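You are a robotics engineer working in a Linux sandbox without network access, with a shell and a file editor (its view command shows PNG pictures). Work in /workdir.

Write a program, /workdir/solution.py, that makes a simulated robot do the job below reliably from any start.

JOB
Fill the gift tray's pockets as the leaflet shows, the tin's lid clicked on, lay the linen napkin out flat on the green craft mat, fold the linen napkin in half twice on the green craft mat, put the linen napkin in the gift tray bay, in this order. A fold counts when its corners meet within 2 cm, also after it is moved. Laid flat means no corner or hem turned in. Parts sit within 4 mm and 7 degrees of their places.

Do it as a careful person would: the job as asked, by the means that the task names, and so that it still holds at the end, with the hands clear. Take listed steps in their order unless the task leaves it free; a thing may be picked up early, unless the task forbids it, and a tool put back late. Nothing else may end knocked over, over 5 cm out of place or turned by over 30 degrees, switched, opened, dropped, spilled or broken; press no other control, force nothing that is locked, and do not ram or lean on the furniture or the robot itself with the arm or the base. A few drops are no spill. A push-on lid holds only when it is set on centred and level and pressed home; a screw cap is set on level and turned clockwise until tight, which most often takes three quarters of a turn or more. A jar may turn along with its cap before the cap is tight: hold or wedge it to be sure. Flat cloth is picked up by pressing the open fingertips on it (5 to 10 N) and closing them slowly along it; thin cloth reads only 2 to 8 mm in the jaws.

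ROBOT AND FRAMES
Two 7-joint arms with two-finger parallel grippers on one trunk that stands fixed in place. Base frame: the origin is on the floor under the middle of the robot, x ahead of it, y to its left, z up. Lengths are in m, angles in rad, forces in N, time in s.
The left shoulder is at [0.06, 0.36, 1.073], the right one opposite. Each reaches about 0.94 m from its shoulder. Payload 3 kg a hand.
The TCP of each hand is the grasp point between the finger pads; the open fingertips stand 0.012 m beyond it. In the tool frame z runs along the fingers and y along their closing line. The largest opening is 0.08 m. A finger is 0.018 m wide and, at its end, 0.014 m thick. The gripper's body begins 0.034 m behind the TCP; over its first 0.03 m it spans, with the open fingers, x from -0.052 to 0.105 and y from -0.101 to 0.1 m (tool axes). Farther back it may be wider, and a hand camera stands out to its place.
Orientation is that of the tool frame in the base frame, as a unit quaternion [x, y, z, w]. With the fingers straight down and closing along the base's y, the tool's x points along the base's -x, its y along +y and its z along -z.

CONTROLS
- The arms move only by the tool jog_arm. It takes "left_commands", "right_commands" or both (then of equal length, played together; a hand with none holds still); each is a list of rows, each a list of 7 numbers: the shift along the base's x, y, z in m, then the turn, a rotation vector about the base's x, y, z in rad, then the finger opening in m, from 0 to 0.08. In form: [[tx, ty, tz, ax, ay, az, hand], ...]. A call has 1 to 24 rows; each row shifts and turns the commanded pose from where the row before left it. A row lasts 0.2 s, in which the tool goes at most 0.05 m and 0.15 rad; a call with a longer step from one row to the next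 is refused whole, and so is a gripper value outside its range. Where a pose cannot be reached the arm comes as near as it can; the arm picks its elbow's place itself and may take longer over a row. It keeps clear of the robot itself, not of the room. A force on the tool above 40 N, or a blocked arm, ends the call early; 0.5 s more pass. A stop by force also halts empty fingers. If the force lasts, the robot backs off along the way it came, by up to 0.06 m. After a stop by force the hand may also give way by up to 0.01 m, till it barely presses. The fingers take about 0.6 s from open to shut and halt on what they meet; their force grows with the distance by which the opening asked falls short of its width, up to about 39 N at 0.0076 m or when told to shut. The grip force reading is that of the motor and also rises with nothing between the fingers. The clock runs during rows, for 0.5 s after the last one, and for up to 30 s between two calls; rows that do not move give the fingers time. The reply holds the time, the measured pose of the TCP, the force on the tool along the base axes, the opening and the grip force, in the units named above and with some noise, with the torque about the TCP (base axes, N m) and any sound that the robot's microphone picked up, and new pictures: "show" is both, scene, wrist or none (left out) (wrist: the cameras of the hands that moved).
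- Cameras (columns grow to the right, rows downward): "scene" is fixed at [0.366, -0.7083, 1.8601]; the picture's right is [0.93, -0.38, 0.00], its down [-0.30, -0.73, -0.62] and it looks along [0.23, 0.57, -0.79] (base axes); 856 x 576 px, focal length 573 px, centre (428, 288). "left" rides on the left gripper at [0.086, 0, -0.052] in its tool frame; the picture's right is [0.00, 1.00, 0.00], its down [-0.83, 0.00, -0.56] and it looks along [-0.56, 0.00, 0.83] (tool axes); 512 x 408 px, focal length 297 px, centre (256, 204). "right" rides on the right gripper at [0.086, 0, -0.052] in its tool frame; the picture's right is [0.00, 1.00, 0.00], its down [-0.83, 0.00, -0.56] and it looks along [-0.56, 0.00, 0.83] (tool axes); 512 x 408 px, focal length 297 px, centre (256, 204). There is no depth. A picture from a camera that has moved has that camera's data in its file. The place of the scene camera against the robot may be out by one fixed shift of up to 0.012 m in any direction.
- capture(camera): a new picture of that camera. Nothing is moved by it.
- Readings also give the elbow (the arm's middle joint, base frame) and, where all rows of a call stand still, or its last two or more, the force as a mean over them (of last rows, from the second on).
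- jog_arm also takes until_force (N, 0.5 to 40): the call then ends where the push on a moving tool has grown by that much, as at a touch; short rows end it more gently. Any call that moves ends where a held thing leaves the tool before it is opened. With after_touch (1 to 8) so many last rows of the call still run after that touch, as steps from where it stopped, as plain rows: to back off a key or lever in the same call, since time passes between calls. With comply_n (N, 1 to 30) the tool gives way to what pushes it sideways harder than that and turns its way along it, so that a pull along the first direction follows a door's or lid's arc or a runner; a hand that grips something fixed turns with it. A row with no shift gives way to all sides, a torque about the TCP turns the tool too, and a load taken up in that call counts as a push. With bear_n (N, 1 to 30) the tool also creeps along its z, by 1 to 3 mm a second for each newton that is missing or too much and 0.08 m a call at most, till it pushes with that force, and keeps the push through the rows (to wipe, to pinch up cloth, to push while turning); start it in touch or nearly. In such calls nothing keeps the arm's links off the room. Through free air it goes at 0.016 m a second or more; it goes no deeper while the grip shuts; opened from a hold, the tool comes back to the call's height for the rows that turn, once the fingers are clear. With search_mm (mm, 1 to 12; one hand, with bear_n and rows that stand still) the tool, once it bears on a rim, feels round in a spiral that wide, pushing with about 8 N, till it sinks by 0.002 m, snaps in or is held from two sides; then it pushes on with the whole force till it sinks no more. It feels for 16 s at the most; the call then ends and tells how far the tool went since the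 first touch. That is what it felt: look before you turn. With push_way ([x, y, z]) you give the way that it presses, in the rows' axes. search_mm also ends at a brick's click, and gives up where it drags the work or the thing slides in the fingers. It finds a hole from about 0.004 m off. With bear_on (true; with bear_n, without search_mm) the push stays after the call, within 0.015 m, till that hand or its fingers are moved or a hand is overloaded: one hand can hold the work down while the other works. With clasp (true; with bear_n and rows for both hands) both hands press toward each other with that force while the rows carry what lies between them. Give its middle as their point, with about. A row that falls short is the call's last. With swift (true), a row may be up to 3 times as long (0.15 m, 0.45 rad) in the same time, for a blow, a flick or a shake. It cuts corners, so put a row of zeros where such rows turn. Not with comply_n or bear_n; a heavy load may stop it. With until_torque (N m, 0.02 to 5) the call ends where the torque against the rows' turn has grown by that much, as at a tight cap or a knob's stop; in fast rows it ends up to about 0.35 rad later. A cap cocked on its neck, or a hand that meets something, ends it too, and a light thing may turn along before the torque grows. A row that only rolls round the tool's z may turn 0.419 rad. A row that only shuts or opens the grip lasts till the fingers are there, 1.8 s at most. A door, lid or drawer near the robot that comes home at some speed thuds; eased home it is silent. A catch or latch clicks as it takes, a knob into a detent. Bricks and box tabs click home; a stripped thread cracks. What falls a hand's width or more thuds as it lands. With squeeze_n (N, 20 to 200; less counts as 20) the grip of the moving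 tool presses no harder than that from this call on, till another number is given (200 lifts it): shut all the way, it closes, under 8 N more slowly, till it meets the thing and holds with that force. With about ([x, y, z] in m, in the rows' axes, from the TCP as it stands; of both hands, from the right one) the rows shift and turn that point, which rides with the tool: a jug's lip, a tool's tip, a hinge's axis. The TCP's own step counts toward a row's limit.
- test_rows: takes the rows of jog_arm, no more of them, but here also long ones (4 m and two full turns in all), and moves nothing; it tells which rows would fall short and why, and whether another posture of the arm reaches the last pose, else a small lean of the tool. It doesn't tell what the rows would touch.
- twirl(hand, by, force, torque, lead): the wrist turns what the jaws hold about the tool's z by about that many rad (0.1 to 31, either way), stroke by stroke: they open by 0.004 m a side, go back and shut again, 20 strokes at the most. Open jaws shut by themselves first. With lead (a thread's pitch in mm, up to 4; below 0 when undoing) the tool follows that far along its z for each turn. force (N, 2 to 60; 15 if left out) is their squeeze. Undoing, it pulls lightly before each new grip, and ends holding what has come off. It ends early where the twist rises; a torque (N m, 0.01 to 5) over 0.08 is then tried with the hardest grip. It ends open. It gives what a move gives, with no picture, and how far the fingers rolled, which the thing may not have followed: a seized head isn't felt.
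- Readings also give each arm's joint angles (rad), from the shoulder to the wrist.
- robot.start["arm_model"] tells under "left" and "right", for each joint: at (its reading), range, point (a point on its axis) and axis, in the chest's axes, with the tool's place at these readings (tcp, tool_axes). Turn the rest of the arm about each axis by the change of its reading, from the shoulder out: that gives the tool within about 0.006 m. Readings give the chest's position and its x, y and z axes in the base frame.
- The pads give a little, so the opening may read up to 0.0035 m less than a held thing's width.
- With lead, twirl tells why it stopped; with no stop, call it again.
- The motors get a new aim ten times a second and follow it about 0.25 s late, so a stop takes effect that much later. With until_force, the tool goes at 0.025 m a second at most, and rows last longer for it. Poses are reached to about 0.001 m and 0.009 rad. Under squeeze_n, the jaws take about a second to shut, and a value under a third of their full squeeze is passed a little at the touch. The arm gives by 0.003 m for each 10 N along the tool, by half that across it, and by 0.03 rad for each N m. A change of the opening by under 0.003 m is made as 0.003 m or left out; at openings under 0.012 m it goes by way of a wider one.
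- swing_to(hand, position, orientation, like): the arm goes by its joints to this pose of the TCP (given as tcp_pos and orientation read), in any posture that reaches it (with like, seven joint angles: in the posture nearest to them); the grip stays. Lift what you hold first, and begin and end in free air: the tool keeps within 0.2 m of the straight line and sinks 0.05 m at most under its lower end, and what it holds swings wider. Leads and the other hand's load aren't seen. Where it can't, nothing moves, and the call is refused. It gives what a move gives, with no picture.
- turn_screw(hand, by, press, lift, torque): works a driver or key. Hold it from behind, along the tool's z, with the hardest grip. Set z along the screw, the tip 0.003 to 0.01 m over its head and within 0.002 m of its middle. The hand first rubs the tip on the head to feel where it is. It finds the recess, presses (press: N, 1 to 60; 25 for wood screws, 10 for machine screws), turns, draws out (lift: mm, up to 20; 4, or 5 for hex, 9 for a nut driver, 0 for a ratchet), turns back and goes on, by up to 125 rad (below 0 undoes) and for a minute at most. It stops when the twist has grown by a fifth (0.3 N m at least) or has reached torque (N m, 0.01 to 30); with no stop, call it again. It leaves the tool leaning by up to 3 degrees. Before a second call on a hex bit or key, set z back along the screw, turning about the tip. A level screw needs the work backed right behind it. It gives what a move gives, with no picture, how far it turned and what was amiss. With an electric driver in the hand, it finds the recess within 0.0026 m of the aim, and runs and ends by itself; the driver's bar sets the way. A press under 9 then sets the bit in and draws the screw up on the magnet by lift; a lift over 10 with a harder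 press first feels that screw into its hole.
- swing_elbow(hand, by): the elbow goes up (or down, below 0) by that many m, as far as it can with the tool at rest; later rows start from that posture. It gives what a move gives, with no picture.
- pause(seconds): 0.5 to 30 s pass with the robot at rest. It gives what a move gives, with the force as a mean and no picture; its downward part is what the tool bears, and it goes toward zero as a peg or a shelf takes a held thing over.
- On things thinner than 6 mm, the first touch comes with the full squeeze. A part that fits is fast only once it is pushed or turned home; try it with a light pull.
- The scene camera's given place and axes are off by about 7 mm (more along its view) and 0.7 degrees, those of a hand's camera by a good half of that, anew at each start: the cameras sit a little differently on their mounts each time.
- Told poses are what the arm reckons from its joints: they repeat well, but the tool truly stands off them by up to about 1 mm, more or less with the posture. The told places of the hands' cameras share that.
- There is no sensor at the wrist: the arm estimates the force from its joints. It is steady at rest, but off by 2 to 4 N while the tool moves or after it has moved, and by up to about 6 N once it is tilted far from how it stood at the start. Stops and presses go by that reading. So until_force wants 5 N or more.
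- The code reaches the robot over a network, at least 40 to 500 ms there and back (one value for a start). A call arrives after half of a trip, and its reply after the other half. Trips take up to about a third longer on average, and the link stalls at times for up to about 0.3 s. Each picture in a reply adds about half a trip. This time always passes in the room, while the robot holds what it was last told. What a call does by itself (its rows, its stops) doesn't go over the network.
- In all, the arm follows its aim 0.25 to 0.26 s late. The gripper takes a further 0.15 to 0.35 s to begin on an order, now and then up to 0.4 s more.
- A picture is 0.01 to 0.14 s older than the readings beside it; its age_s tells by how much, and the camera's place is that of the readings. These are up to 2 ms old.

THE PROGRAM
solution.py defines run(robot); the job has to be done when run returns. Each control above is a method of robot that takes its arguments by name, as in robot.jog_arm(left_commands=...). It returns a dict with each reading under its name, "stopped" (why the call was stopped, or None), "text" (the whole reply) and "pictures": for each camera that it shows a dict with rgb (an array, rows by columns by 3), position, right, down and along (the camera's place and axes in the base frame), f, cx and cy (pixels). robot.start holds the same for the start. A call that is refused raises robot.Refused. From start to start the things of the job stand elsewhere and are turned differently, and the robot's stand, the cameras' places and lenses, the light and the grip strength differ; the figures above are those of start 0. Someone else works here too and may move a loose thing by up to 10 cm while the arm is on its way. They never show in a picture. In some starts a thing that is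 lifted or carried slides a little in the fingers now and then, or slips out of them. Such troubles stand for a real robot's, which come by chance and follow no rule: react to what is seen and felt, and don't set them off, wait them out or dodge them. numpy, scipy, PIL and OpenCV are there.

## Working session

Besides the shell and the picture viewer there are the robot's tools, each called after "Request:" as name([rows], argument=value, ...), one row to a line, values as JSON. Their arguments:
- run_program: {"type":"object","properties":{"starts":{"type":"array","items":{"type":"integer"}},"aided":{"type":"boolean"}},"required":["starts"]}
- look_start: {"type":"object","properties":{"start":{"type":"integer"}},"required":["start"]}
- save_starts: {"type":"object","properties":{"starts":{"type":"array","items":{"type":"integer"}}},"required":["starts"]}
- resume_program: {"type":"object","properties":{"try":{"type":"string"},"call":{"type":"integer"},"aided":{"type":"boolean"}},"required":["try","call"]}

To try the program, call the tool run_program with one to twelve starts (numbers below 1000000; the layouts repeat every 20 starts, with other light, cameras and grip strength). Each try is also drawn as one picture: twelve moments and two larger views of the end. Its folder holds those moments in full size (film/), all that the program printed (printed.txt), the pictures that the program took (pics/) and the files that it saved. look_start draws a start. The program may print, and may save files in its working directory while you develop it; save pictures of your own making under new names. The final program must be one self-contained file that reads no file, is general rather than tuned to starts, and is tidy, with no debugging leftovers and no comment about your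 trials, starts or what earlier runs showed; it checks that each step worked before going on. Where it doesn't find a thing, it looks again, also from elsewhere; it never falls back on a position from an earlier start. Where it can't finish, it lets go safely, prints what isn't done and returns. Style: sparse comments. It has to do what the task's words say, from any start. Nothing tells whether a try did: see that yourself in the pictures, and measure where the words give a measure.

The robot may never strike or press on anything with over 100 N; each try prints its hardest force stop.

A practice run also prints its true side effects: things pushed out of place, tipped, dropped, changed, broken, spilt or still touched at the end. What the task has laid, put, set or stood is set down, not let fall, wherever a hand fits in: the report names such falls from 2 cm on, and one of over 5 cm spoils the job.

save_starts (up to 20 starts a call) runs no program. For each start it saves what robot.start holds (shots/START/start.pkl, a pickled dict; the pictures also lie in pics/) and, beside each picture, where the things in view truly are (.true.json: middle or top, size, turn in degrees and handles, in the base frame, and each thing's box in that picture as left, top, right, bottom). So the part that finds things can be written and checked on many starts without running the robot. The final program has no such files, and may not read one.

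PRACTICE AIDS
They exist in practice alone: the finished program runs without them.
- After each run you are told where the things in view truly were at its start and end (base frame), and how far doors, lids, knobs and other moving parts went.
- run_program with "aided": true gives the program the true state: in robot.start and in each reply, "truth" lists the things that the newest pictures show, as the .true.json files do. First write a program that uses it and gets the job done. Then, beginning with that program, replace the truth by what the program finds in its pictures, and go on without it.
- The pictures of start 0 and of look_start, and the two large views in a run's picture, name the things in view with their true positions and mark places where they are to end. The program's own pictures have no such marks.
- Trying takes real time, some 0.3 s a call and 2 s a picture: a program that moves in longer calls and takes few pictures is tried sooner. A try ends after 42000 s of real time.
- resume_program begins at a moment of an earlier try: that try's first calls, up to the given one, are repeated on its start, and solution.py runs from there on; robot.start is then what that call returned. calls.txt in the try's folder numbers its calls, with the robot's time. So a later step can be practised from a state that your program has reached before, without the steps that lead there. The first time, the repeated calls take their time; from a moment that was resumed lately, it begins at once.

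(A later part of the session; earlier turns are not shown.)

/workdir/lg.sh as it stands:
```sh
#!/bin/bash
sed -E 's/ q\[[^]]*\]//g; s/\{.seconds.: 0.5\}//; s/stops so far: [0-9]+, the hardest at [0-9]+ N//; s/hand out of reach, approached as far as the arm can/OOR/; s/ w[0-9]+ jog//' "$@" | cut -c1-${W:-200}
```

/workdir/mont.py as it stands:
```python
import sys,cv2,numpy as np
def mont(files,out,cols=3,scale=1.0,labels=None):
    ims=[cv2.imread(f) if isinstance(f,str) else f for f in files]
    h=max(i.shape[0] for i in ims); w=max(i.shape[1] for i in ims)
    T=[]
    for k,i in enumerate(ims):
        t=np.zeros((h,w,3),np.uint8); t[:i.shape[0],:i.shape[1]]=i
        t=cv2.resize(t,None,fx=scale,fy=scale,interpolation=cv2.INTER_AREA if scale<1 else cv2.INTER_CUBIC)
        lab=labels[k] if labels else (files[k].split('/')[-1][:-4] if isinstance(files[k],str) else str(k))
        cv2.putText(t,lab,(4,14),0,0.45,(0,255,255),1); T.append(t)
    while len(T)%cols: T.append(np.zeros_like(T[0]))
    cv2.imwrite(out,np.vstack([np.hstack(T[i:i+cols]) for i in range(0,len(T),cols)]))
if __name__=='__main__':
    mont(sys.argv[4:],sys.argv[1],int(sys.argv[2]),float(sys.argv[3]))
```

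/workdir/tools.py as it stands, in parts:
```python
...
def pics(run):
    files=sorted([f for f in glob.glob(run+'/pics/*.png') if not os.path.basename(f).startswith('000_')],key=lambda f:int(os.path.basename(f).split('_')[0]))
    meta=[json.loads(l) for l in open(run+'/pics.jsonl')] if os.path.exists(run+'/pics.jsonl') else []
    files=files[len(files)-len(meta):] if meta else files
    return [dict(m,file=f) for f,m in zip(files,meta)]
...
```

Request:
run_program(starts=[3,13,0,10,8,5,1,9,14,4,11,6], aided=true)

```text
start 3: the program ran to its end; ended at 438 s after 297 calls; force stops 0; side effects: none; picture: runs/036_start3/film.png
truly, at the start (base frame, m): votive cup middle [0.761, -0.034, 0.757], turned -99.0 degrees; candle tin middle [0.593, -0.197, 0.76], turned -96.0 degrees; sealed scent vial middle [0.505, -0.171, 0.771], turned -41.0 degrees; matchbox middle [0.493, -0.279, 0.758], turned -96.0 degrees; votive candle middle [0.679, -0.232, 0.765], turned -35.0 degrees; tin lid middle [0.436, -0.179, 0.746], turned 97.0 degrees; linen napkin middle [0.776, 0.136, 0.762], its own corners [[0.732, 0.038, 0.745], [0.84, 0.094, 0.741], [0.839, 0.115, 0.75], [0.679, 0.201, 0.756]], 22% lying open; green craft mat top [0.685, 0.55, 0.742], turned -90.0 degrees; gift tray bay top [0.565, 0.107, 0.745], turned -90.0 degrees; wooden gift tray middle [0.565, 0.07, 0.754], turned -90.0 degrees
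truly, at the end (base frame, m): votive cup middle [0.645, -0.044, 0.769], turned -82.0 degrees; candle tin middle [0.578, -0.043, 0.772], turned -52.0 degrees; sealed scent vial middle [0.518, -0.043, 0.783], turned -70.0 degrees; matchbox middle [0.474, -0.042, 0.77], turned -90.0 degrees; votive candle middle [0.644, -0.045, 0.782], turned -19.0 degrees; tin lid middle [0.578, -0.043, 0.789], turned 125.0 degrees; linen napkin middle [0.586, 0.424, 0.743], its own corners [[0.753, 0.254, 0.747], [0.417, 0.259, 0.745], [0.419, 0.589, 0.743], [0.72, 0.556, 0.743]], 99% lying open; green craft mat top [0.685, 0.55, 0.742], turned -90.0 degrees; gift tray bay top [0.565, 0.106, 0.745], turned -90.0 degrees; blue flower glass middle [0.665, -0.425, 0.77], turned -90.0 degrees; wooden gift tray middle [0.565, 0.069, 0.754], turned -90.0 degrees; blue flower glass middle [0.635, -0.51, 0.77], turned -90.0 degrees
! cup en the fingers; filled r19/22 l26/18 .B19/12 u85 =0.58 r19/23 l19/15 ?..B19/12 u-164 =0.97 =0.98 =0.99 =0.99 END o the napkin could not be laid flat

start 13: the program ran to its end; ended at 319 s after 190 calls; force stops 0; side effects: none; picture: runs/036_start13/film.png
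truly, at the start (base frame, m): votive cup middle [0.565, -0.218, 0.757], turned -53.0 degrees; candle tin middle [0.458, -0.227, 0.76], turned 63.0 degrees; sealed scent vial middle [0.587, -0.102, 0.771], turned 136.0 degrees; matchbox middle [0.332, -0.257, 0.758], turned 76.0 degrees; votive candle middle [0.576, 0.0, 0.765], turned -36.0 degrees; tin lid middle [0.366, -0.16, 0.746], turned -17.0 degrees; linen napkin middle [0.626, 0.135, 0.762], its own corners [[0.582, 0.038, 0.745], [0.69, 0.094, 0.741], [0.689, 0.115, 0.75], [0.529, 0.2, 0.756]], 22% lying open; green craft mat top [0.535, 0.55, 0.742], turned -90.0 degrees; gift tray bay top [0.415, 0.107, 0.745], turned -90.0 degrees; gift set leaflet middle [0.776, -0.11, 0.883], turned -90.0 degrees; blue flower glass middle [0.605, -0.425, 0.77], turned -90.0 degrees; wooden gift tray middle [0.415, 0.07, 0.754], turned -90.0 degrees; blue flower glass middle [0.515, -0.425, 0.77], turned -90.0 degrees; blue flower glass middle [0.575, -0.505, 0.77], turned -90.0 degrees
truly, at the end (base frame, m): votive cup middle [0.565, -0.218, 0.757], turned -53.0 degrees; candle tin middle [0.458, -0.227, 0.76], turned 63.0 degrees; sealed scent vial middle [0.587, -0.102, 0.771], turned 136.0 degrees; votive candle middle [0.576, 0.0, 0.765], turned -36.0 degrees; linen napkin middle [0.498, 0.438, 0.743], its own corners [[0.664, 0.267, 0.743], [0.668, 0.604, 0.743], [0.333, 0.607, 0.743], [0.327, 0.277, 0.743]], 100% lying open; green craft mat top [0.535, 0.55, 0.742], turned -90.0 degrees; wooden gift tray middle [0.415, 0.07, 0.754], turned -90.0 degrees
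r16/25 l16/19 ?.?.??r16/20 l16/20 ?..B20/19 u-155 =0.99 =1.00 =1.00 =1.00 END o the napkin could not be laid flat

start 0: the program ran to its end; ended at 398 s after 275 calls; force stops 0; side effects: none; picture: runs/036_start0/film.png
truly, at the start (base frame, m): votive cup middle [0.508, -0.338, 0.757], turned 92.0 degrees; candle tin middle [0.596, -0.443, 0.76], turned -38.0 degrees; sealed scent vial middle [0.672, -0.404, 0.771], turned 170.0 degrees; matchbox middle [0.62, -0.319, 0.758], turned -134.0 degrees; votive candle middle [0.746, -0.225, 0.765], turned -175.0 degrees; tin lid middle [0.479, -0.434, 0.746], turned 150.0 degrees; linen napkin middle [0.776, -0.015, 0.762], its own corners [[0.731, -0.112, 0.745], [0.84, -0.056, 0.741], [0.839, -0.035, 0.75], [0.679, 0.05, 0.756]], 22% lying open; green craft mat top [0.685, 0.4, 0.742], turned -90.0 degrees; gift tray bay top [0.565, -0.043, 0.745], turned -90.0 degrees; blue flower glass middle [0.635, -0.66, 0.77], turned -90.0 degrees; centring bar middle [0.65, -0.81, 0.747], turned -90.0 degrees; centring bar middle [0.65, -0.87, 0.747], turned -90.0 degrees; blue flower glass middle [0.665, -0.575, 0.77], turned -90.0 degrees; blue flower glass middle [0.725, -0.655, 0.77], turned -90.0 degrees; centring bar middle [0.65, -0.93, 0.747], turned -90.0 degrees; centring bar middle [0.65, -0.99, 0.747], turned -90.0 degrees
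truly, at the end (base frame, m): votive cup middle [0.643, -0.192, 0.769], turned 106.0 degrees; candle tin middle [0.576, -0.192, 0.772], turned -33.0 degrees; sealed scent vial middle [0.515, -0.191, 0.783], turned 170.0 degrees; matchbox middle [0.471, -0.191, 0.77], turned -90.0 degrees; votive candle middle [0.643, -0.192, 0.782], turned -175.0 degrees; tin lid middle [0.576, -0.192, 0.789], turned 170.0 degrees; linen napkin middle [0.574, -0.062, 0.75], its own corners [[0.669, -0.031, 0.765], [0.659, 0.003, 0.746], [0.671, -0.025, 0.768], [0.666, 0.011, 0.75]], 26% lying open; gift tray bay top [0.564, -0.043, 0.745], turned -90.0 degrees; wooden gift tray middle [0.564, -0.08, 0.754], turned -90.0 degrees; blue flower glass middle [0.665, -0.575, 0.77], turned -90.0 degrees; gift set leaflet middle [0.926, -0.26, 0.883], turned -90.0 degrees; blue flower glass middle [0.635, -0.66, 0.77], turned -90.0 degrees
~tin ~tin ~matchbox ~matchbox ~vial ~vial filled r18/22 l18/18 .B18/16 u85 =0.95 =1.00 @220 corner o1 [20, 30] h17 o1b [19, 40] h17 o2 [57, 66] h32 o2b [58, 66] h28 o3 [40, 44] h32

start 10: the program ran to its end; ended at 366 s after 216 calls; force stops 0; side effects: none; picture: runs/036_start10/film.png
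truly, at the start (base frame, m): votive cup middle [0.674, -0.354, 0.757], turned -152.0 degrees; candle tin middle [0.466, -0.235, 0.76], turned 153.0 degrees; sealed scent vial middle [0.683, -0.142, 0.771], turned 180.0 degrees; matchbox middle [0.672, -0.209, 0.758], turned 166.0 degrees; votive candle middle [0.471, -0.322, 0.765], turned 105.0 degrees; tin lid middle [0.365, -0.192, 0.746], turned -157.0 degrees; linen napkin middle [0.676, 0.085, 0.762], its own corners [[0.632, -0.012, 0.745], [0.74, 0.044, 0.741], [0.739, 0.065, 0.75], [0.579, 0.15, 0.756]], 22% lying open; green craft mat top [0.585, 0.5, 0.742], turned -90.0 degrees; gift tray bay top [0.465, 0.057, 0.745], turned -90.0 degrees; wooden gift tray middle [0.465, 0.02, 0.754], turned -90.0 degrees; gift set leaflet middle [0.823, -0.152, 0.883], turned -89.0 degrees; blue flower glass middle [0.565, -0.475, 0.77], turned -90.0 degrees; blue flower glass middle [0.655, -0.475, 0.77], turned -90.0 degrees
truly, at the end (base frame, m): votive cup middle [0.674, -0.354, 0.757], turned -152.0 degrees; candle tin middle [0.466, -0.235, 0.76], turned 153.0 degrees; sealed scent vial middle [0.683, -0.142, 0.771], turned 180.0 degrees; matchbox middle [0.672, -0.209, 0.758], turned 166.0 degrees; votive candle middle [0.471, -0.322, 0.765], turned 105.0 degrees; tin lid middle [0.365, -0.192, 0.746], turned -157.0 degrees; linen napkin middle [0.464, 0.055, 0.749], its own corners [[0.532, 0.144, 0.746], [0.503, 0.163, 0.747], [0.566, 0.102, 0.746], [0.57, 0.105, 0.749]], 29% lying open; gift tray bay top [0.465, 0.057, 0.745], turned -90.0 degrees; wooden gift tray middle [0.465, 0.02, 0.754], turned -90.0 degrees; blue flower glass middle [0.565, -0.475, 0.77], turned -90.0 degrees; blue flower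 glass middle [0.535, -0.56, 0.77], turned -90.0 degrees; blue flower glass middle [0.655, -0.475, 0.77], turned -90.0 degrees; gift set leaflet middle [0.823, -0.152, 0.883], turned -89.0 degrees; blue flower glass middle [0.625, -0.555, 0.77], turned -90.0 degrees
r19/25 l23/45 .?....r19/27 l19/18 .B19/15 u85 =0.98 =0.99 @161 edge o1 [4, 7] h14 o1b [4, 6] h10 o2 [70, 90] h30 o2b [89, 91] h30 o3 [87, 88] h35

start 8: the program ran to its end; ended at 498 s after 304 calls; force stops 0; side effects: none; picture: runs/036_start8/film.png
truly, at the start (base frame, m): votive cup middle [0.778, -0.318, 0.757], turned 174.0 degrees; candle tin middle [0.584, -0.365, 0.76], turned -40.0 degrees; sealed scent vial middle [0.519, -0.469, 0.771], turned 91.0 degrees; matchbox middle [0.461, -0.464, 0.758], turned -105.0 degrees; votive candle middle [0.711, -0.451, 0.765], turned -81.0 degrees; tin lid middle [0.48, -0.34, 0.746], turned 174.0 degrees; linen napkin middle [0.776, -0.065, 0.762], its own corners [[0.731, -0.162, 0.745], [0.84, -0.106, 0.741], [0.839, -0.085, 0.75], [0.679, 0.0, 0.756]], 22% lying open; green craft mat top [0.685, 0.35, 0.742], turned -90.0 degrees; gift tray bay top [0.565, -0.093, 0.745], turned -90.0 degrees; wooden gift tray middle [0.565, -0.13, 0.754], turned -90.0 degrees; gift set leaflet middle [0.925, -0.302, 0.883], turned -90.0 degrees; blue flower glass middle [0.665, -0.625, 0.77], turned -90.0 degrees; blue flower glass middle [0.755, -0.625, 0.77], turned -90.0 degrees
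truly, at the end (base frame, m): votive cup middle [0.645, -0.242, 0.769], turned -172.0 degrees; candle tin middle [0.576, -0.242, 0.772], turned -39.0 degrees; sealed scent vial middle [0.517, -0.242, 0.783], turned 107.0 degrees; matchbox middle [0.474, -0.242, 0.77], turned -90.0 degrees; votive candle middle [0.644, -0.242, 0.782], turned -51.0 degrees; tin lid middle [0.576, -0.242, 0.789], turned -111.0 degrees; linen napkin middle [0.533, -0.086, 0.75], its own corners [[0.602, 0.003, 0.754], [0.565, 0.015, 0.758], [0.595, 0.003, 0.746], [0.602, -0.001, 0.752]], 26% lying open; gift tray bay top [0.565, -0.093, 0.745], turned -90.0 degrees; wooden gift tray middle [0.565, -0.13, 0.754], turned -90.0 degrees; blue flower glass middle [0.665, -0.625, 0.77], turned -90.0 degrees; gift set leaflet middle [0.925, -0.302, 0.883], turned -90.0 degrees; blue flower glass middle [0.635, -0.71, 0.77], turned -90.0 degrees
~tin ~tin ~cup ~cup filled r20/23 l16/16 ......B20/9 u-190 =0.98 =1.00 @249 corner o1 [5, 11] h17 o1b [5, 11] h16 o2 [39, 40] h22 o2b [39, 40] h23 o3 [39, 40] h40

start 5: the program ran to its end; ended at 616 s after 359 calls; force stops 0; side effects: none; picture: runs/036_start5/film.png
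truly, at the start (base frame, m): votive cup middle [0.483, -0.305, 0.757], turned 3.0 degrees; candle tin middle [0.415, -0.437, 0.76], turned 149.0 degrees; sealed scent vial middle [0.609, -0.315, 0.771], turned -116.0 degrees; matchbox middle [0.604, -0.382, 0.758], turned -148.0 degrees; votive candle middle [0.589, -0.201, 0.765], turned 43.0 degrees; tin lid middle [0.332, -0.335, 0.746], turned -162.0 degrees; linen napkin middle [0.626, -0.015, 0.762], its own corners [[0.581, -0.112, 0.745], [0.69, -0.056, 0.741], [0.689, -0.035, 0.75], [0.529, 0.05, 0.756]], 22% lying open; green craft mat top [0.535, 0.4, 0.742], turned -90.0 degrees; gift tray bay top [0.415, -0.043, 0.745], turned -90.0 degrees; wooden gift tray middle [0.415, -0.08, 0.754], turned -90.0 degrees; gift set leaflet middle [0.776, -0.26, 0.883], turned -90.0 degrees
truly, at the end (base frame, m): votive cup middle [0.483, -0.305, 0.757], turned 3.0 degrees; candle tin middle [0.415, -0.437, 0.76], turned 149.0 degrees; sealed scent vial middle [0.609, -0.315, 0.771], turned -116.0 degrees; matchbox middle [0.604, -0.382, 0.758], turned -148.0 degrees; votive candle middle [0.589, -0.201, 0.765], turned 43.0 degrees; tin lid middle [0.332, -0.335, 0.746], turned -162.0 degrees; linen napkin middle [0.524, 0.315, 0.756], its own corners [[0.605, 0.322, 0.745], [0.517, 0.309, 0.806], [0.567, 0.352, 0.743], [0.549, 0.307, 0.742]], 20% lying open; green craft mat top [0.535, 0.4, 0.742], turned -90.0 degrees; gift tray bay top [0.415, -0.043, 0.745], turned -90.0 degrees; blue flower glass middle [0.515, -0.575, 0.77], turned -90.0 degrees; blue flower glass middle [0.605, -0.575, 0.77], turned -90.0 degrees; blue flower glass middle [0.485, -0.66, 0.77], turned -90.0 degrees; wooden gift tray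 middle [0.415, -0.08, 0.754], turned -90.0 degrees; blue flower glass middle [0.575, -0.655, 0.77], turned -90.0 degrees; gift set leaflet middle [0.776, -0.26, 0.883], turned -90.0 degrees; blue flower glass middle [0.665, -0.655, 0.77], turned -90.0 degrees
r19/23 l16/11 .B19/15 u-178 =0.36 r19/24 l16/24 ..?..???r19/25 l19/20 ..?...??r19/24 l16/21 ..B0/23 ???.B0/24 !B d corner came free; END o the napkin could not be laid flat

start 1: the program ran to its end; ended at 131 s after 78 calls; force stops 0; side effects: none; picture: runs/036_start1/film.png
truly, at the start (base frame, m): votive cup middle [0.532, -0.449, 0.757], turned 90.0 degrees; candle tin middle [0.453, -0.51, 0.76], turned 160.0 degrees; sealed scent vial middle [0.615, -0.415, 0.771], turned -29.0 degrees; matchbox middle [0.431, -0.372, 0.758], turned -137.0 degrees; votive candle middle [0.598, -0.321, 0.765], turned -151.0 degrees; tin lid middle [0.345, -0.414, 0.746], turned -131.0 degrees; linen napkin middle [0.626, -0.115, 0.762], its own corners [[0.581, -0.212, 0.745], [0.69, -0.156, 0.741], [0.689, -0.135, 0.75], [0.529, -0.05, 0.756]], 22% lying open; green craft mat top [0.535, 0.3, 0.742], turned -90.0 degrees; gift tray bay top [0.415, -0.143, 0.745], turned -90.0 degrees; wooden gift tray middle [0.415, -0.18, 0.754], turned -90.0 degrees; gift set leaflet middle [0.777, -0.363, 0.883], turned -90.0 degrees
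truly, at the end (base frame, m): votive cup middle [0.495, -0.292, 0.769], turned 104.0 degrees; candle tin middle [0.429, -0.292, 0.772], turned 160.0 degrees; sealed scent vial middle [0.615, -0.415, 0.771], turned -29.0 degrees; matchbox middle [0.431, -0.372, 0.758], turned -137.0 degrees; votive candle middle [0.598, -0.321, 0.765], turned -151.0 degrees; tin lid middle [0.3, -0.452, 0.746], turned -131.0 degrees; linen napkin middle [0.626, -0.115, 0.762], its own corners [[0.581, -0.212, 0.745], [0.69, -0.156, 0.741], [0.689, -0.135, 0.75], [0.529, -0.05, 0.756]], 22% lying open; gift tray bay top [0.415, -0.143, 0.745], turned -90.0 degrees; gift set leaflet middle [0.777, -0.363, 0.883], turned -90.0 degrees; wooden gift tray middle [0.415, -0.18, 0.754], turned -90.0 degrees
! lid en the fingers; END lid the tray was not found

start 9: the program ran to its end; ended at 282 s after 145 calls; force stops 0; side effects: none; picture: runs/036_start9/film.png
truly, at the start (base frame, m): votive cup middle [0.63, -0.471, 0.757], turned 68.0 degrees; candle tin middle [0.646, -0.353, 0.76], turned 168.0 degrees; sealed scent vial middle [0.698, -0.198, 0.771], turned -1.0 degrees; matchbox middle [0.352, -0.392, 0.758], turned 131.0 degrees; votive candle middle [0.627, -0.232, 0.765], turned -11.0 degrees; tin lid middle [0.474, -0.409, 0.746], turned 142.0 degrees; linen napkin middle [0.676, -0.064, 0.762], its own corners [[0.632, -0.162, 0.745], [0.74, -0.106, 0.741], [0.739, -0.085, 0.75], [0.579, 0.001, 0.756]], 22% lying open; green craft mat top [0.585, 0.35, 0.742], turned -90.0 degrees; gift tray bay top [0.465, -0.093, 0.745], turned -90.0 degrees; wooden gift tray middle [0.465, -0.13, 0.754], turned -90.0 degrees; gift set leaflet middle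 [0.826, -0.31, 0.883], turned -90.0 degrees
truly, at the end (base frame, m): votive cup middle [0.63, -0.471, 0.757], turned 68.0 degrees; candle tin middle [0.646, -0.353, 0.76], turned 168.0 degrees; sealed scent vial middle [0.698, -0.198, 0.771], turned -1.0 degrees; matchbox middle [0.352, -0.392, 0.758], turned 131.0 degrees; votive candle middle [0.627, -0.232, 0.765], turned -11.0 degrees; tin lid middle [0.474, -0.409, 0.746], turned 142.0 degrees; linen napkin middle [0.49, -0.038, 0.758], its own corners [[0.529, 0.001, 0.746], [0.536, 0.0, 0.746], [0.566, 0.088, 0.743], [0.567, 0.079, 0.744]], 29% lying open; gift tray bay top [0.465, -0.093, 0.745], turned -90.0 degrees; wooden gift tray middle [0.465, -0.13, 0.754], turned -90.0 degrees; blue flower glass middle [0.565, -0.625, 0.77], turned -90.0 degrees; blue flower glass middle [0.535, -0.71, 0.77], turned -90.0 degrees; blue flower glass middle [0.655, -0.625, 0.77], turned -90.0 degrees; gift set leaflet middle [0.826, -0.31, 0.883], turned -90.0 degrees; blue flower glass middle [0.625, -0.705, 0.77], turned -90.0 degrees
r17/21 l17/17 .B17/13 u-188 =0.98 =1.00 @90 edge o1 [5, 7] h13 o1b [4, 6] h12 o2 [10, 12] h21 o2b [10, 11] h21 o3 [93, 94] h40

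start 14: the program ran to its end; ended at 341 s after 239 calls; force stops 0; side effects: none; picture: runs/036_start14/film.png
truly, at the start (base frame, m): votive cup middle [0.675, -0.334, 0.757], turned 25.0 degrees; candle tin middle [0.345, -0.412, 0.76], turned 135.0 degrees; sealed scent vial middle [0.638, -0.412, 0.771], turned 144.0 degrees; matchbox middle [0.48, -0.37, 0.758], turned -15.0 degrees; votive candle middle [0.617, -0.218, 0.765], turned 87.0 degrees; tin lid middle [0.561, -0.339, 0.746], turned 86.0 degrees; linen napkin middle [0.676, -0.015, 0.762], its own corners [[0.631, -0.112, 0.745], [0.74, -0.056, 0.741], [0.739, -0.035, 0.75], [0.579, 0.05, 0.756]], 22% lying open; green craft mat top [0.585, 0.4, 0.742], turned -90.0 degrees; gift tray bay top [0.465, -0.043, 0.745], turned -90.0 degrees; gift set leaflet middle [0.826, -0.26, 0.883], turned -90.0 degrees; wooden gift tray middle [0.465, -0.08, 0.754], turned -90.0 degrees; blue flower glass middle [0.565, -0.575, 0.77], turned -90.0 degrees; blue flower glass middle [0.655, -0.575, 0.77], turned -90.0 degrees; blue flower glass middle [0.625, -0.655, 0.77], turned -90.0 degrees; blue flower glass middle [0.535, -0.66, 0.77], turned -90.0 degrees
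truly, at the end (base frame, m): votive cup middle [0.544, -0.193, 0.769], turned 10.0 degrees; candle tin middle [0.478, -0.193, 0.772], turned 162.0 degrees; sealed scent vial middle [0.418, -0.192, 0.783], turned 144.0 degrees; matchbox middle [0.374, -0.194, 0.77], turned 90.0 degrees; votive candle middle [0.543, -0.193, 0.782], turned 88.0 degrees; tin lid middle [0.478, -0.193, 0.789], turned -9.0 degrees; linen napkin middle [0.506, 0.231, 0.743], its own corners [[0.678, 0.308, 0.745], [0.344, 0.319, 0.743], [0.341, 0.316, 0.743], [0.673, 0.302, 0.743]], 51% lying open; green craft mat top [0.585, 0.4, 0.742], turned -90.0 degrees; gift tray bay top [0.464, -0.044, 0.745], turned -90.0 degrees; wooden gift tray middle [0.464, -0.081, 0.754], turned -90.0 degrees
~matchbox ~matchbox ~matchbox ~matchbox ~matchbox filled r18/22 l18/16 .B18/15 u85 =0.97 =1.00 @216 corner o1 [5, 7] h13 o1b [4, 8] h5 END F2 a move ended early: fell short

start 4: the program ran to its end; ended at 288 s after 172 calls; force stops 0; side effects: none; picture: runs/036_start4/film.png
truly, at the start (base frame, m): votive cup middle [0.721, -0.265, 0.757], turned 170.0 degrees; candle tin middle [0.444, -0.401, 0.76], turned 67.0 degrees; sealed scent vial middle [0.439, -0.499, 0.771], turned -89.0 degrees; matchbox middle [0.662, -0.492, 0.758], turned 98.0 degrees; votive candle middle [0.526, -0.434, 0.765], turned 120.0 degrees; tin lid middle [0.507, -0.518, 0.746], turned -20.0 degrees; linen napkin middle [0.726, -0.115, 0.762], its own corners [[0.681, -0.212, 0.745], [0.79, -0.156, 0.741], [0.789, -0.135, 0.75], [0.629, -0.05, 0.756]], 22% lying open; green craft mat top [0.635, 0.3, 0.742], turned -90.0 degrees; gift tray bay top [0.515, -0.143, 0.745], turned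 -90.0 degrees; wooden gift tray middle [0.515, -0.18, 0.754], turned -90.0 degrees
truly, at the end (base frame, m): votive cup middle [0.721, -0.265, 0.757], turned 170.0 degrees; candle tin middle [0.444, -0.401, 0.76], turned 67.0 degrees; sealed scent vial middle [0.439, -0.499, 0.771], turned -89.0 degrees; matchbox middle [0.662, -0.492, 0.758], turned 98.0 degrees; votive candle middle [0.526, -0.434, 0.765], turned 120.0 degrees; tin lid middle [0.507, -0.518, 0.746], turned -20.0 degrees; linen napkin middle [0.519, -0.15, 0.749], its own corners [[0.582, -0.062, 0.746], [0.62, -0.1, 0.747], [0.621, -0.089, 0.746], [0.577, -0.047, 0.746]], 28% lying open; green craft mat top [0.635, 0.3, 0.742], turned -90.0 degrees; gift tray bay top [0.515, -0.143, 0.745], turned -90.0 degrees; wooden gift tray middle [0.515, -0.18, 0.754], turned -90.0 degrees; blue flower glass middle [0.615, -0.675, 0.77], turned -90.0 degrees; blue flower glass middle [0.585, -0.76, 0.77], turned -90.0 degrees; gift set leaflet middle [0.876, -0.36, 0.883], turned -90.0 degrees; blue flower glass middle [0.705, -0.675, 0.77], turned -90.0 degrees
r16/23 l16/16 .....B16/12 u-197 =0.98 =1.00 @117 pleat o1 [8, 10] h16 o1b [7, 9] h15 o2 [59, 60] h22 o2b [58, 60] h21 o3 [60, 68] h23

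start 11: the program ran to its end; ended at 606 s after 371 calls; force stops 0; side effects: none; picture: runs/036_start11/film.png
truly, at the start (base frame, m): votive cup middle [0.45, -0.353, 0.757], turned -11.0 degrees; candle tin middle [0.664, -0.33, 0.76], turned -89.0 degrees; sealed scent vial middle [0.585, -0.439, 0.771], turned -143.0 degrees; matchbox middle [0.475, -0.431, 0.758], turned 53.0 degrees; votive candle middle [0.704, -0.15, 0.765], turned -119.0 degrees; tin lid middle [0.574, -0.312, 0.746], turned -103.0 degrees; linen napkin middle [0.726, -0.014, 0.762], its own corners [[0.682, -0.112, 0.745], [0.79, -0.056, 0.741], [0.789, -0.035, 0.75], [0.629, 0.051, 0.756]], 22% lying open; green craft mat top [0.635, 0.4, 0.742], turned -90.0 degrees; gift tray bay top [0.515, -0.043, 0.745], turned -90.0 degrees; wooden gift tray middle [0.515, -0.08, 0.754], turned -90.0 degrees; gift set leaflet middle [0.876, -0.26, 0.883], turned -90.0 degrees; blue flower glass middle [0.615, -0.575, 0.77], turned -90.0 degrees
truly, at the end (base frame, m): votive cup middle [0.594, -0.193, 0.769], turned 3.0 degrees; candle tin middle [0.527, -0.191, 0.772], turned -150.0 degrees; sealed scent vial middle [0.468, -0.192, 0.783], turned -113.0 degrees; matchbox middle [0.423, -0.193, 0.77], turned 90.0 degrees; votive candle middle [0.593, -0.194, 0.782], turned -164.0 degrees; tin lid middle [0.527, -0.191, 0.789], turned -42.0 degrees; linen napkin middle [0.463, 0.271, 0.752], its own corners [[0.61, 0.178, 0.743], [0.448, 0.12, 0.743], [0.401, 0.4, 0.743], [0.522, 0.264, 0.744]], 45% lying open; green craft mat top [0.635, 0.4, 0.742], turned -90.0 degrees; gift tray bay top [0.515, -0.043, 0.745], turned -90.0 degrees; blue flower glass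 middle [0.615, -0.575, 0.77], turned -90.0 degrees; blue flower glass middle [0.585, -0.66, 0.77], turned -90.0 degrees; wooden gift tray middle [0.515, -0.08, 0.754], turned -90.0 degrees; blue flower glass middle [0.705, -0.575, 0.77], turned -90.0 degrees
! tin  tin has moved; ! tin en the fingers; filled r19/21 l22/58 .??..r19/21 l22/20 ?????r19/21 l19/12 .?.B19/15 u85 =0.45 END o the napkin could not be laid flat

start 6: the program ran to its end; ended at 270 s after 156 calls; force stops 0; side effects: none; picture: runs/036_start6/film.png
truly, at the start (base frame, m): votive cup middle [0.606, -0.3, 0.757], turned 101.0 degrees; candle tin middle [0.448, -0.435, 0.76], turned -23.0 degrees; sealed scent vial middle [0.37, -0.523, 0.771], turned -58.0 degrees; matchbox middle [0.588, -0.438, 0.758], turned 23.0 degrees; votive candle middle [0.346, -0.327, 0.765], turned 159.0 degrees; tin lid middle [0.326, -0.438, 0.746], turned -118.0 degrees; linen napkin middle [0.626, -0.064, 0.762], its own corners [[0.582, -0.162, 0.745], [0.69, -0.106, 0.741], [0.689, -0.085, 0.75], [0.529, 0.001, 0.756]], 22% lying open; green craft mat top [0.535, 0.35, 0.742], turned -90.0 degrees; gift tray bay top [0.415, -0.093, 0.745], turned -90.0 degrees; wooden gift tray middle [0.415, -0.13, 0.754], turned -90.0 degrees; gift set leaflet middle [0.776, -0.31, 0.883], turned -90.0 degrees; blue flower glass middle [0.515, -0.625, 0.77], turned -90.0 degrees; blue flower glass middle [0.605, -0.625, 0.77], turned -90.0 degrees
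truly, at the end (base frame, m): votive cup middle [0.606, -0.3, 0.757], turned 101.0 degrees; candle tin middle [0.448, -0.435, 0.76], turned -23.0 degrees; sealed scent vial middle [0.37, -0.523, 0.771], turned -58.0 degrees; matchbox middle [0.588, -0.438, 0.758], turned 23.0 degrees; votive candle middle [0.346, -0.327, 0.765], turned 159.0 degrees; tin lid middle [0.326, -0.438, 0.746], turned -118.0 degrees; linen napkin middle [0.41, -0.049, 0.762], its own corners [[0.499, -0.028, 0.748], [0.392, 0.085, 0.743], [0.412, 0.094, 0.743], [0.487, -0.015, 0.751]], 28% lying open; gift tray bay top [0.415, -0.093, 0.745], turned -90.0 degrees; wooden gift tray middle [0.415, -0.13, 0.754], turned -90.0 degrees; blue flower glass middle [0.515, -0.625, 0.77], turned -90.0 degrees; blue flower glass middle [0.605, -0.625, 0.77], turned -90.0 degrees; blue flower glass middle [0.485, -0.71, 0.77], turned -90.0 degrees; blue flower glass middle [0.575, -0.705, 0.77], turned -90.0 degrees; gift set leaflet middle [0.776, -0.31, 0.883], turned -90.0 degrees; blue flower glass middle [0.665, -0.705, 0.77], turned -90.0 degrees
r21/22 l18/15 ..B16/13 u85 =0.96 =1.00 @101 edge o1 [8, 10] h14 o1b [8, 10] h9 o2 [27, 29] h17 o2b [27, 29] h25 o3 [149, 155] h53
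```

```bash
cd /workdir; python3 tools.py '036_start0,036_start10,036_start8,036_start9,036_start4,036_start6' o1b,F2,o2 6 0.58; for s in 0 10 8 9 4 6; do echo $s; awk '/^## F2/{f=1} /^## U/{f=0} f' runs/036_start$s/log.txt | grep -E "pic l|squeeze" | ./lg.sh | sed -E 's/F\[[^]]*\] //g; s/0\.//g'; done
```

```text
0
245 t349.8 {'squeeze_n': 200} L [6089, 2934, 7586] g01 35.9N R [6045, 1647, 7584] g0039 4.2N
247 pic left [[757, 266, 747], [478, 31, 743], [455, 303, 743], [742, 3, 743]] 42 783
250 pic left [[745, 256, 765], [689, 298, 773], [699, 274, 743], [72, 3, 771]] 09 929
252 pic left [[674, 276, 748], [621, 297, 743], [685, 278, 743], [658, 31, 745]] 24 771
257 pic left [[675, 277, 748], [621, 297, 743], [685, 28, 743], [658, 311, 745]] 26 774
10
186 t323.0 {'squeeze_n': 200} L [5057, 3771, 7585] g0023 3.9N R [4985, 247, 7583] g0042 6.0N
188 pic left [[654, 387, 746], [361, 4, 743], [348, 39, 743], [661, 379, 743]] 46 764
191 pic left [[64, 401, 761], [621, 4, 761], [596, 343, 743], [658, 353, 743]] 08 929
193 pic left [[593, 407, 744], [568, 414, 743], [592, 351, 743], [628, 348, 743]] 28 775
198 pic left [[59, 407, 744], [566, 414, 743], [593, 352, 743], [628, 348, 743]] 29 772
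8
274 t449.6 {'squeeze_n': 200} L [6089, 2445, 7587] g0086 24N R [6045, 1146, 7577] g0035 16N
276 pic left [[757, 247, 75], [476, 264, 743], [471, 257, 743], [751, 241, 747]] 43 774
279 pic left [[731, 24, 751], [703, 257, 769], [706, 234, 749], [723, 228, 751]] 05 933
281 pic left [[679, 247, 752], [644, 266, 744], [669, 248, 743], [675, 241, 749]] 24 781
286 pic left [[677, 25, 752], [642, 268, 744], [667, 25, 743], [673, 244, 749]] 27 764
9
115 t233.2 {'squeeze_n': 200} L [524, 2397, 7584] g0038 11N R [5199, 1092, 7583] g0042 7.8N
117 pic left [[659, 256, 744], [658, 252, 743], [393, 26, 743], [393, 264, 747]] 41 777
120 pic left [[651, 263, 771], [631, 255, 767], [63, 255, 767], [627, 26, 769]] 06 935
122 pic left [[591, 258, 744], [588, 255, 743], [585, 256, 743], [578, 26, 743]] 21 782
127 pic left [[574, 268, 744], [581, 258, 743], [577, 26, 743], [572, 263, 743]] 26 763
4
142 t242.5 {'squeeze_n': 200} L [556, 1901, 7583] g0024 2.6N R [5474, 0596, 7585] g0032 22.7N
144 pic left [[707, 201, 743], [712, 187, 743], [397, 208, 743], [414, 216, 747]] 46 764
147 pic left [[664, 208, 76], [672, 167, 743], [635, 159, 743], [639, 204, 764]] 06 929
149 pic left [[619, 208, 743], [646, 156, 743], [613, 159, 743], [606, 202, 743]] 26 767
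154 pic left [[617, 207, 743], [645, 155, 743], [611, 158, 743], [605, 201, 743]] 28 764
6
126 t226.4 {'squeeze_n': 200} L [5231, 2387, 7587] g003 26.9N R [5173, 1093, 7586] g003 11.4N
128 pic left [[672, 249, 745], [395, 268, 743], [381, 26, 743], [668, 246, 743]] 44 768
131 pic left [[653, 256, 762], [618, 267, 779], [634, 254, 755], [648, 253, 758]] 07 93
133 pic left [[599, 26, 746], [572, 249, 743], [595, 258, 743], [597, 257, 744]] 24 772
138 pic left [[598, 261, 745], [571, 249, 743], [594, 258, 743], [597, 257, 744]] 27 759
```

View /workdir/v/a.png

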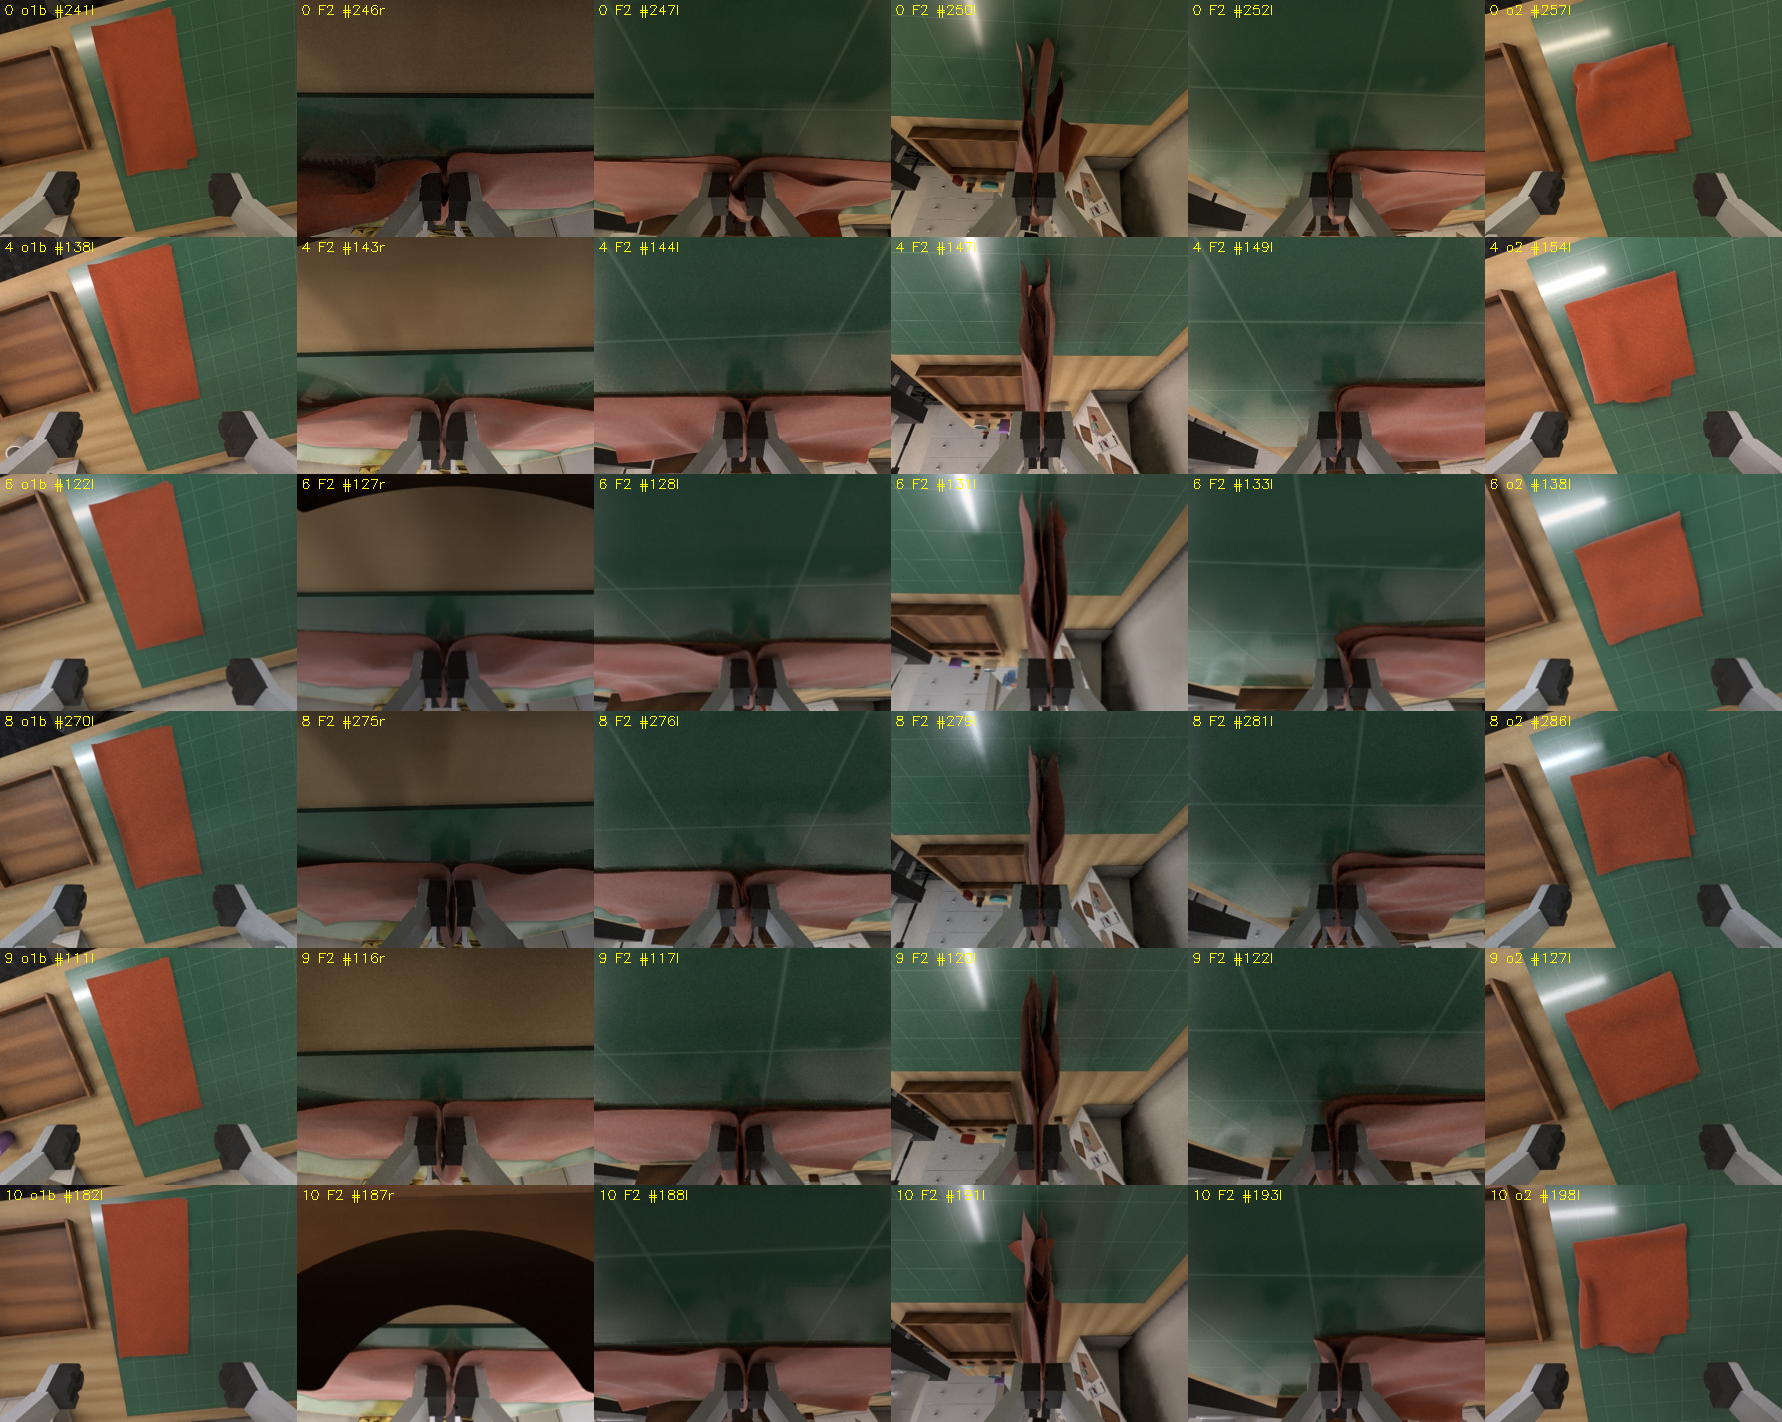

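```bash
cd /workdir; python3 - <<'E'
from tools import *
def own(p): return np.array([t for t in p['truth'] if t['name']=='linen napkin'][0]['own_corners'])
for s in (0,10,8,9,4,6,14):
    P=pics(f'runs/036_start{s}')
    for t,pre in (('F1','o'),('F2','o1b')):
        i=[k for k,p in enumerate(P) if p['tag']==t]
        if len(i)<4: continue
        a,b,h,e=own(P[i[0]-1]),own(P[i[1]]),own(P[i[2]]),own(P[i[-1]+1]); m=a.mean(0)
        o=np.lexsort((a[:,1] if t=='F1' else a[:,2],a[:,0]>m[0]))
        print(s,t,'in',((b-a)[o,0]*np.sign(m[0]-a[o,0])*1000).round(),'dy',((b-a)[o,1]*1000).round(),'z0',((a[o,2]-.742)*1000).round(),'hang',((h[o,2]-h[:,2].min())*1000).round(),'end',((e-e.mean(0))[o,0]*1000).round(),o)
E
python3 tools.py '036_start0,036_start8,036_start4,036_start9' o2b,T,o3 5 0.6; tail -8 runs/036_start14/log.txt | ./lg.sh
```

```text
0 F1 in [12. 26. 31. 20.] dy [ 4.  4. -4. -4.] z0 [1. 1. 6. 1.] hang [ 0. 17. 36. 15.] end [  1.   2. -13.   9.] [3 2 0 1]
0 F2 in [26. 22. 20. 29.] dy [-11. -12. -15. -17.] z0 [1. 1. 1. 5.] hang [30.  0. 28. 22.] end [-39.  25.  -2.  15.] [1 2 3 0]
10 F1 in [18. 24. 28. 20.] dy [-2.  5. -6. -5.] z0 [1. 3. 4. 1.] hang [ 7.  3. 10.  0.] end [-2. -2. -0.  5.] [3 2 0 1]
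10 F2 in [20. 11. 10. 20.] dy [-2. -7. -3.  3.] z0 [1. 1. 1. 3.] hang [18.  0.  0. 18.] end [-28.  -1.  34.  -4.] [1 2 3 0]
8 F1 in [22. 23. 20. 22.] dy [-1.  2.  2.  2.] z0 [1. 1. 1. 1.] hang [7. 0. 1. 0.] end [-3. -3.  4.  2.] [3 2 0 1]
8 F2 in [28. 26. 21. 23.] dy [-6. -8. -8. -9.] z0 [1. 1. 4. 9.] hang [20.  0.  2.  2.] end [-23.   2.   8.  12.] [1 2 3 0]
9 F1 in [25. 25. 21. 21.] dy [-1.  1. -1.  1.] z0 [2. 1. 1. 4.] hang [2. 3. 0. 2.] end [-2. -3.  3.  3.] [1 2 0 3]
9 F2 in [35. 35. 32. 32.] dy [ 0. -1.  1.  1.] z0 [1. 5. 1. 1.] hang [0. 2. 4. 0.] end [ 1. -4. -2.  5.] [2 3 0 1]
4 F1 in [23. 23. 19. 23.] dy [-2.  1.  2.  2.] z0 [6. 1. 1. 4.] hang [3. 1. 0. 1.] end [-7.  0.  2.  4.] [1 2 0 3]
4 F2 in [ 9. 21. 20. 11.] dy [-9. -4.  3. -2.] z0 [1. 5. 1. 1.] hang [ 0. 21. 17.  0.] end [ -8. -14.  -2.  26.] [2 3 0 1]
6 F1 in [24. 23. 21. 20.] dy [-2.  2. -1.  1.] z0 [1. 1. 1. 1.] hang [1. 5. 3. 0.] end [ 0. -6.  2.  2.] [3 2 0 1]
6 F2 in [34. 27. 17. 21.] dy [ 3.  3. -5. -3.] z0 [1. 1. 1. 2.] hang [24.  0.  3.  7.] end [-19.   4.   7.   8.] [1 2 3 0]
14 F1 in [22. 25. 19. 21.] dy [-1.  3.  0.  0.] z0 [1. 1. 1. 1.] hang [0. 1. 1. 0.] end [-2. -2.  3.  2.] [3 2 0 1]
outline 0.498 [0.5076 0.2276]
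GAPS o1b [ 169.     -3.25    1.5  -165.      7.75   -0.5  -168.      4.75   -0.5   164.     -9.25   -0.5 ] 0.747
QUAD o1b [0.1665 0.3355 0.1679 0.3336] flaws [0.0015 0.0023] area 0.498 [0.5072 0.2277]
## F2
238 t339.6  R [0.5055, 0.1627, 0.797] F[1.1, -1.9, 0.7] g0.0605 0.1N
239 t341.0  L [0.5101, 0.2437, 0.9687] F[-0.1, -2.0, 0.0] g0.06 0.0N left OOR: row 4 (row 4: the arm would meet the other arm; short by 0.016 m and 0.087 rad)
FELL SHORT left [0.5095 0.2923 0.796 ]
TROUBLE a move ended early: fell short
```

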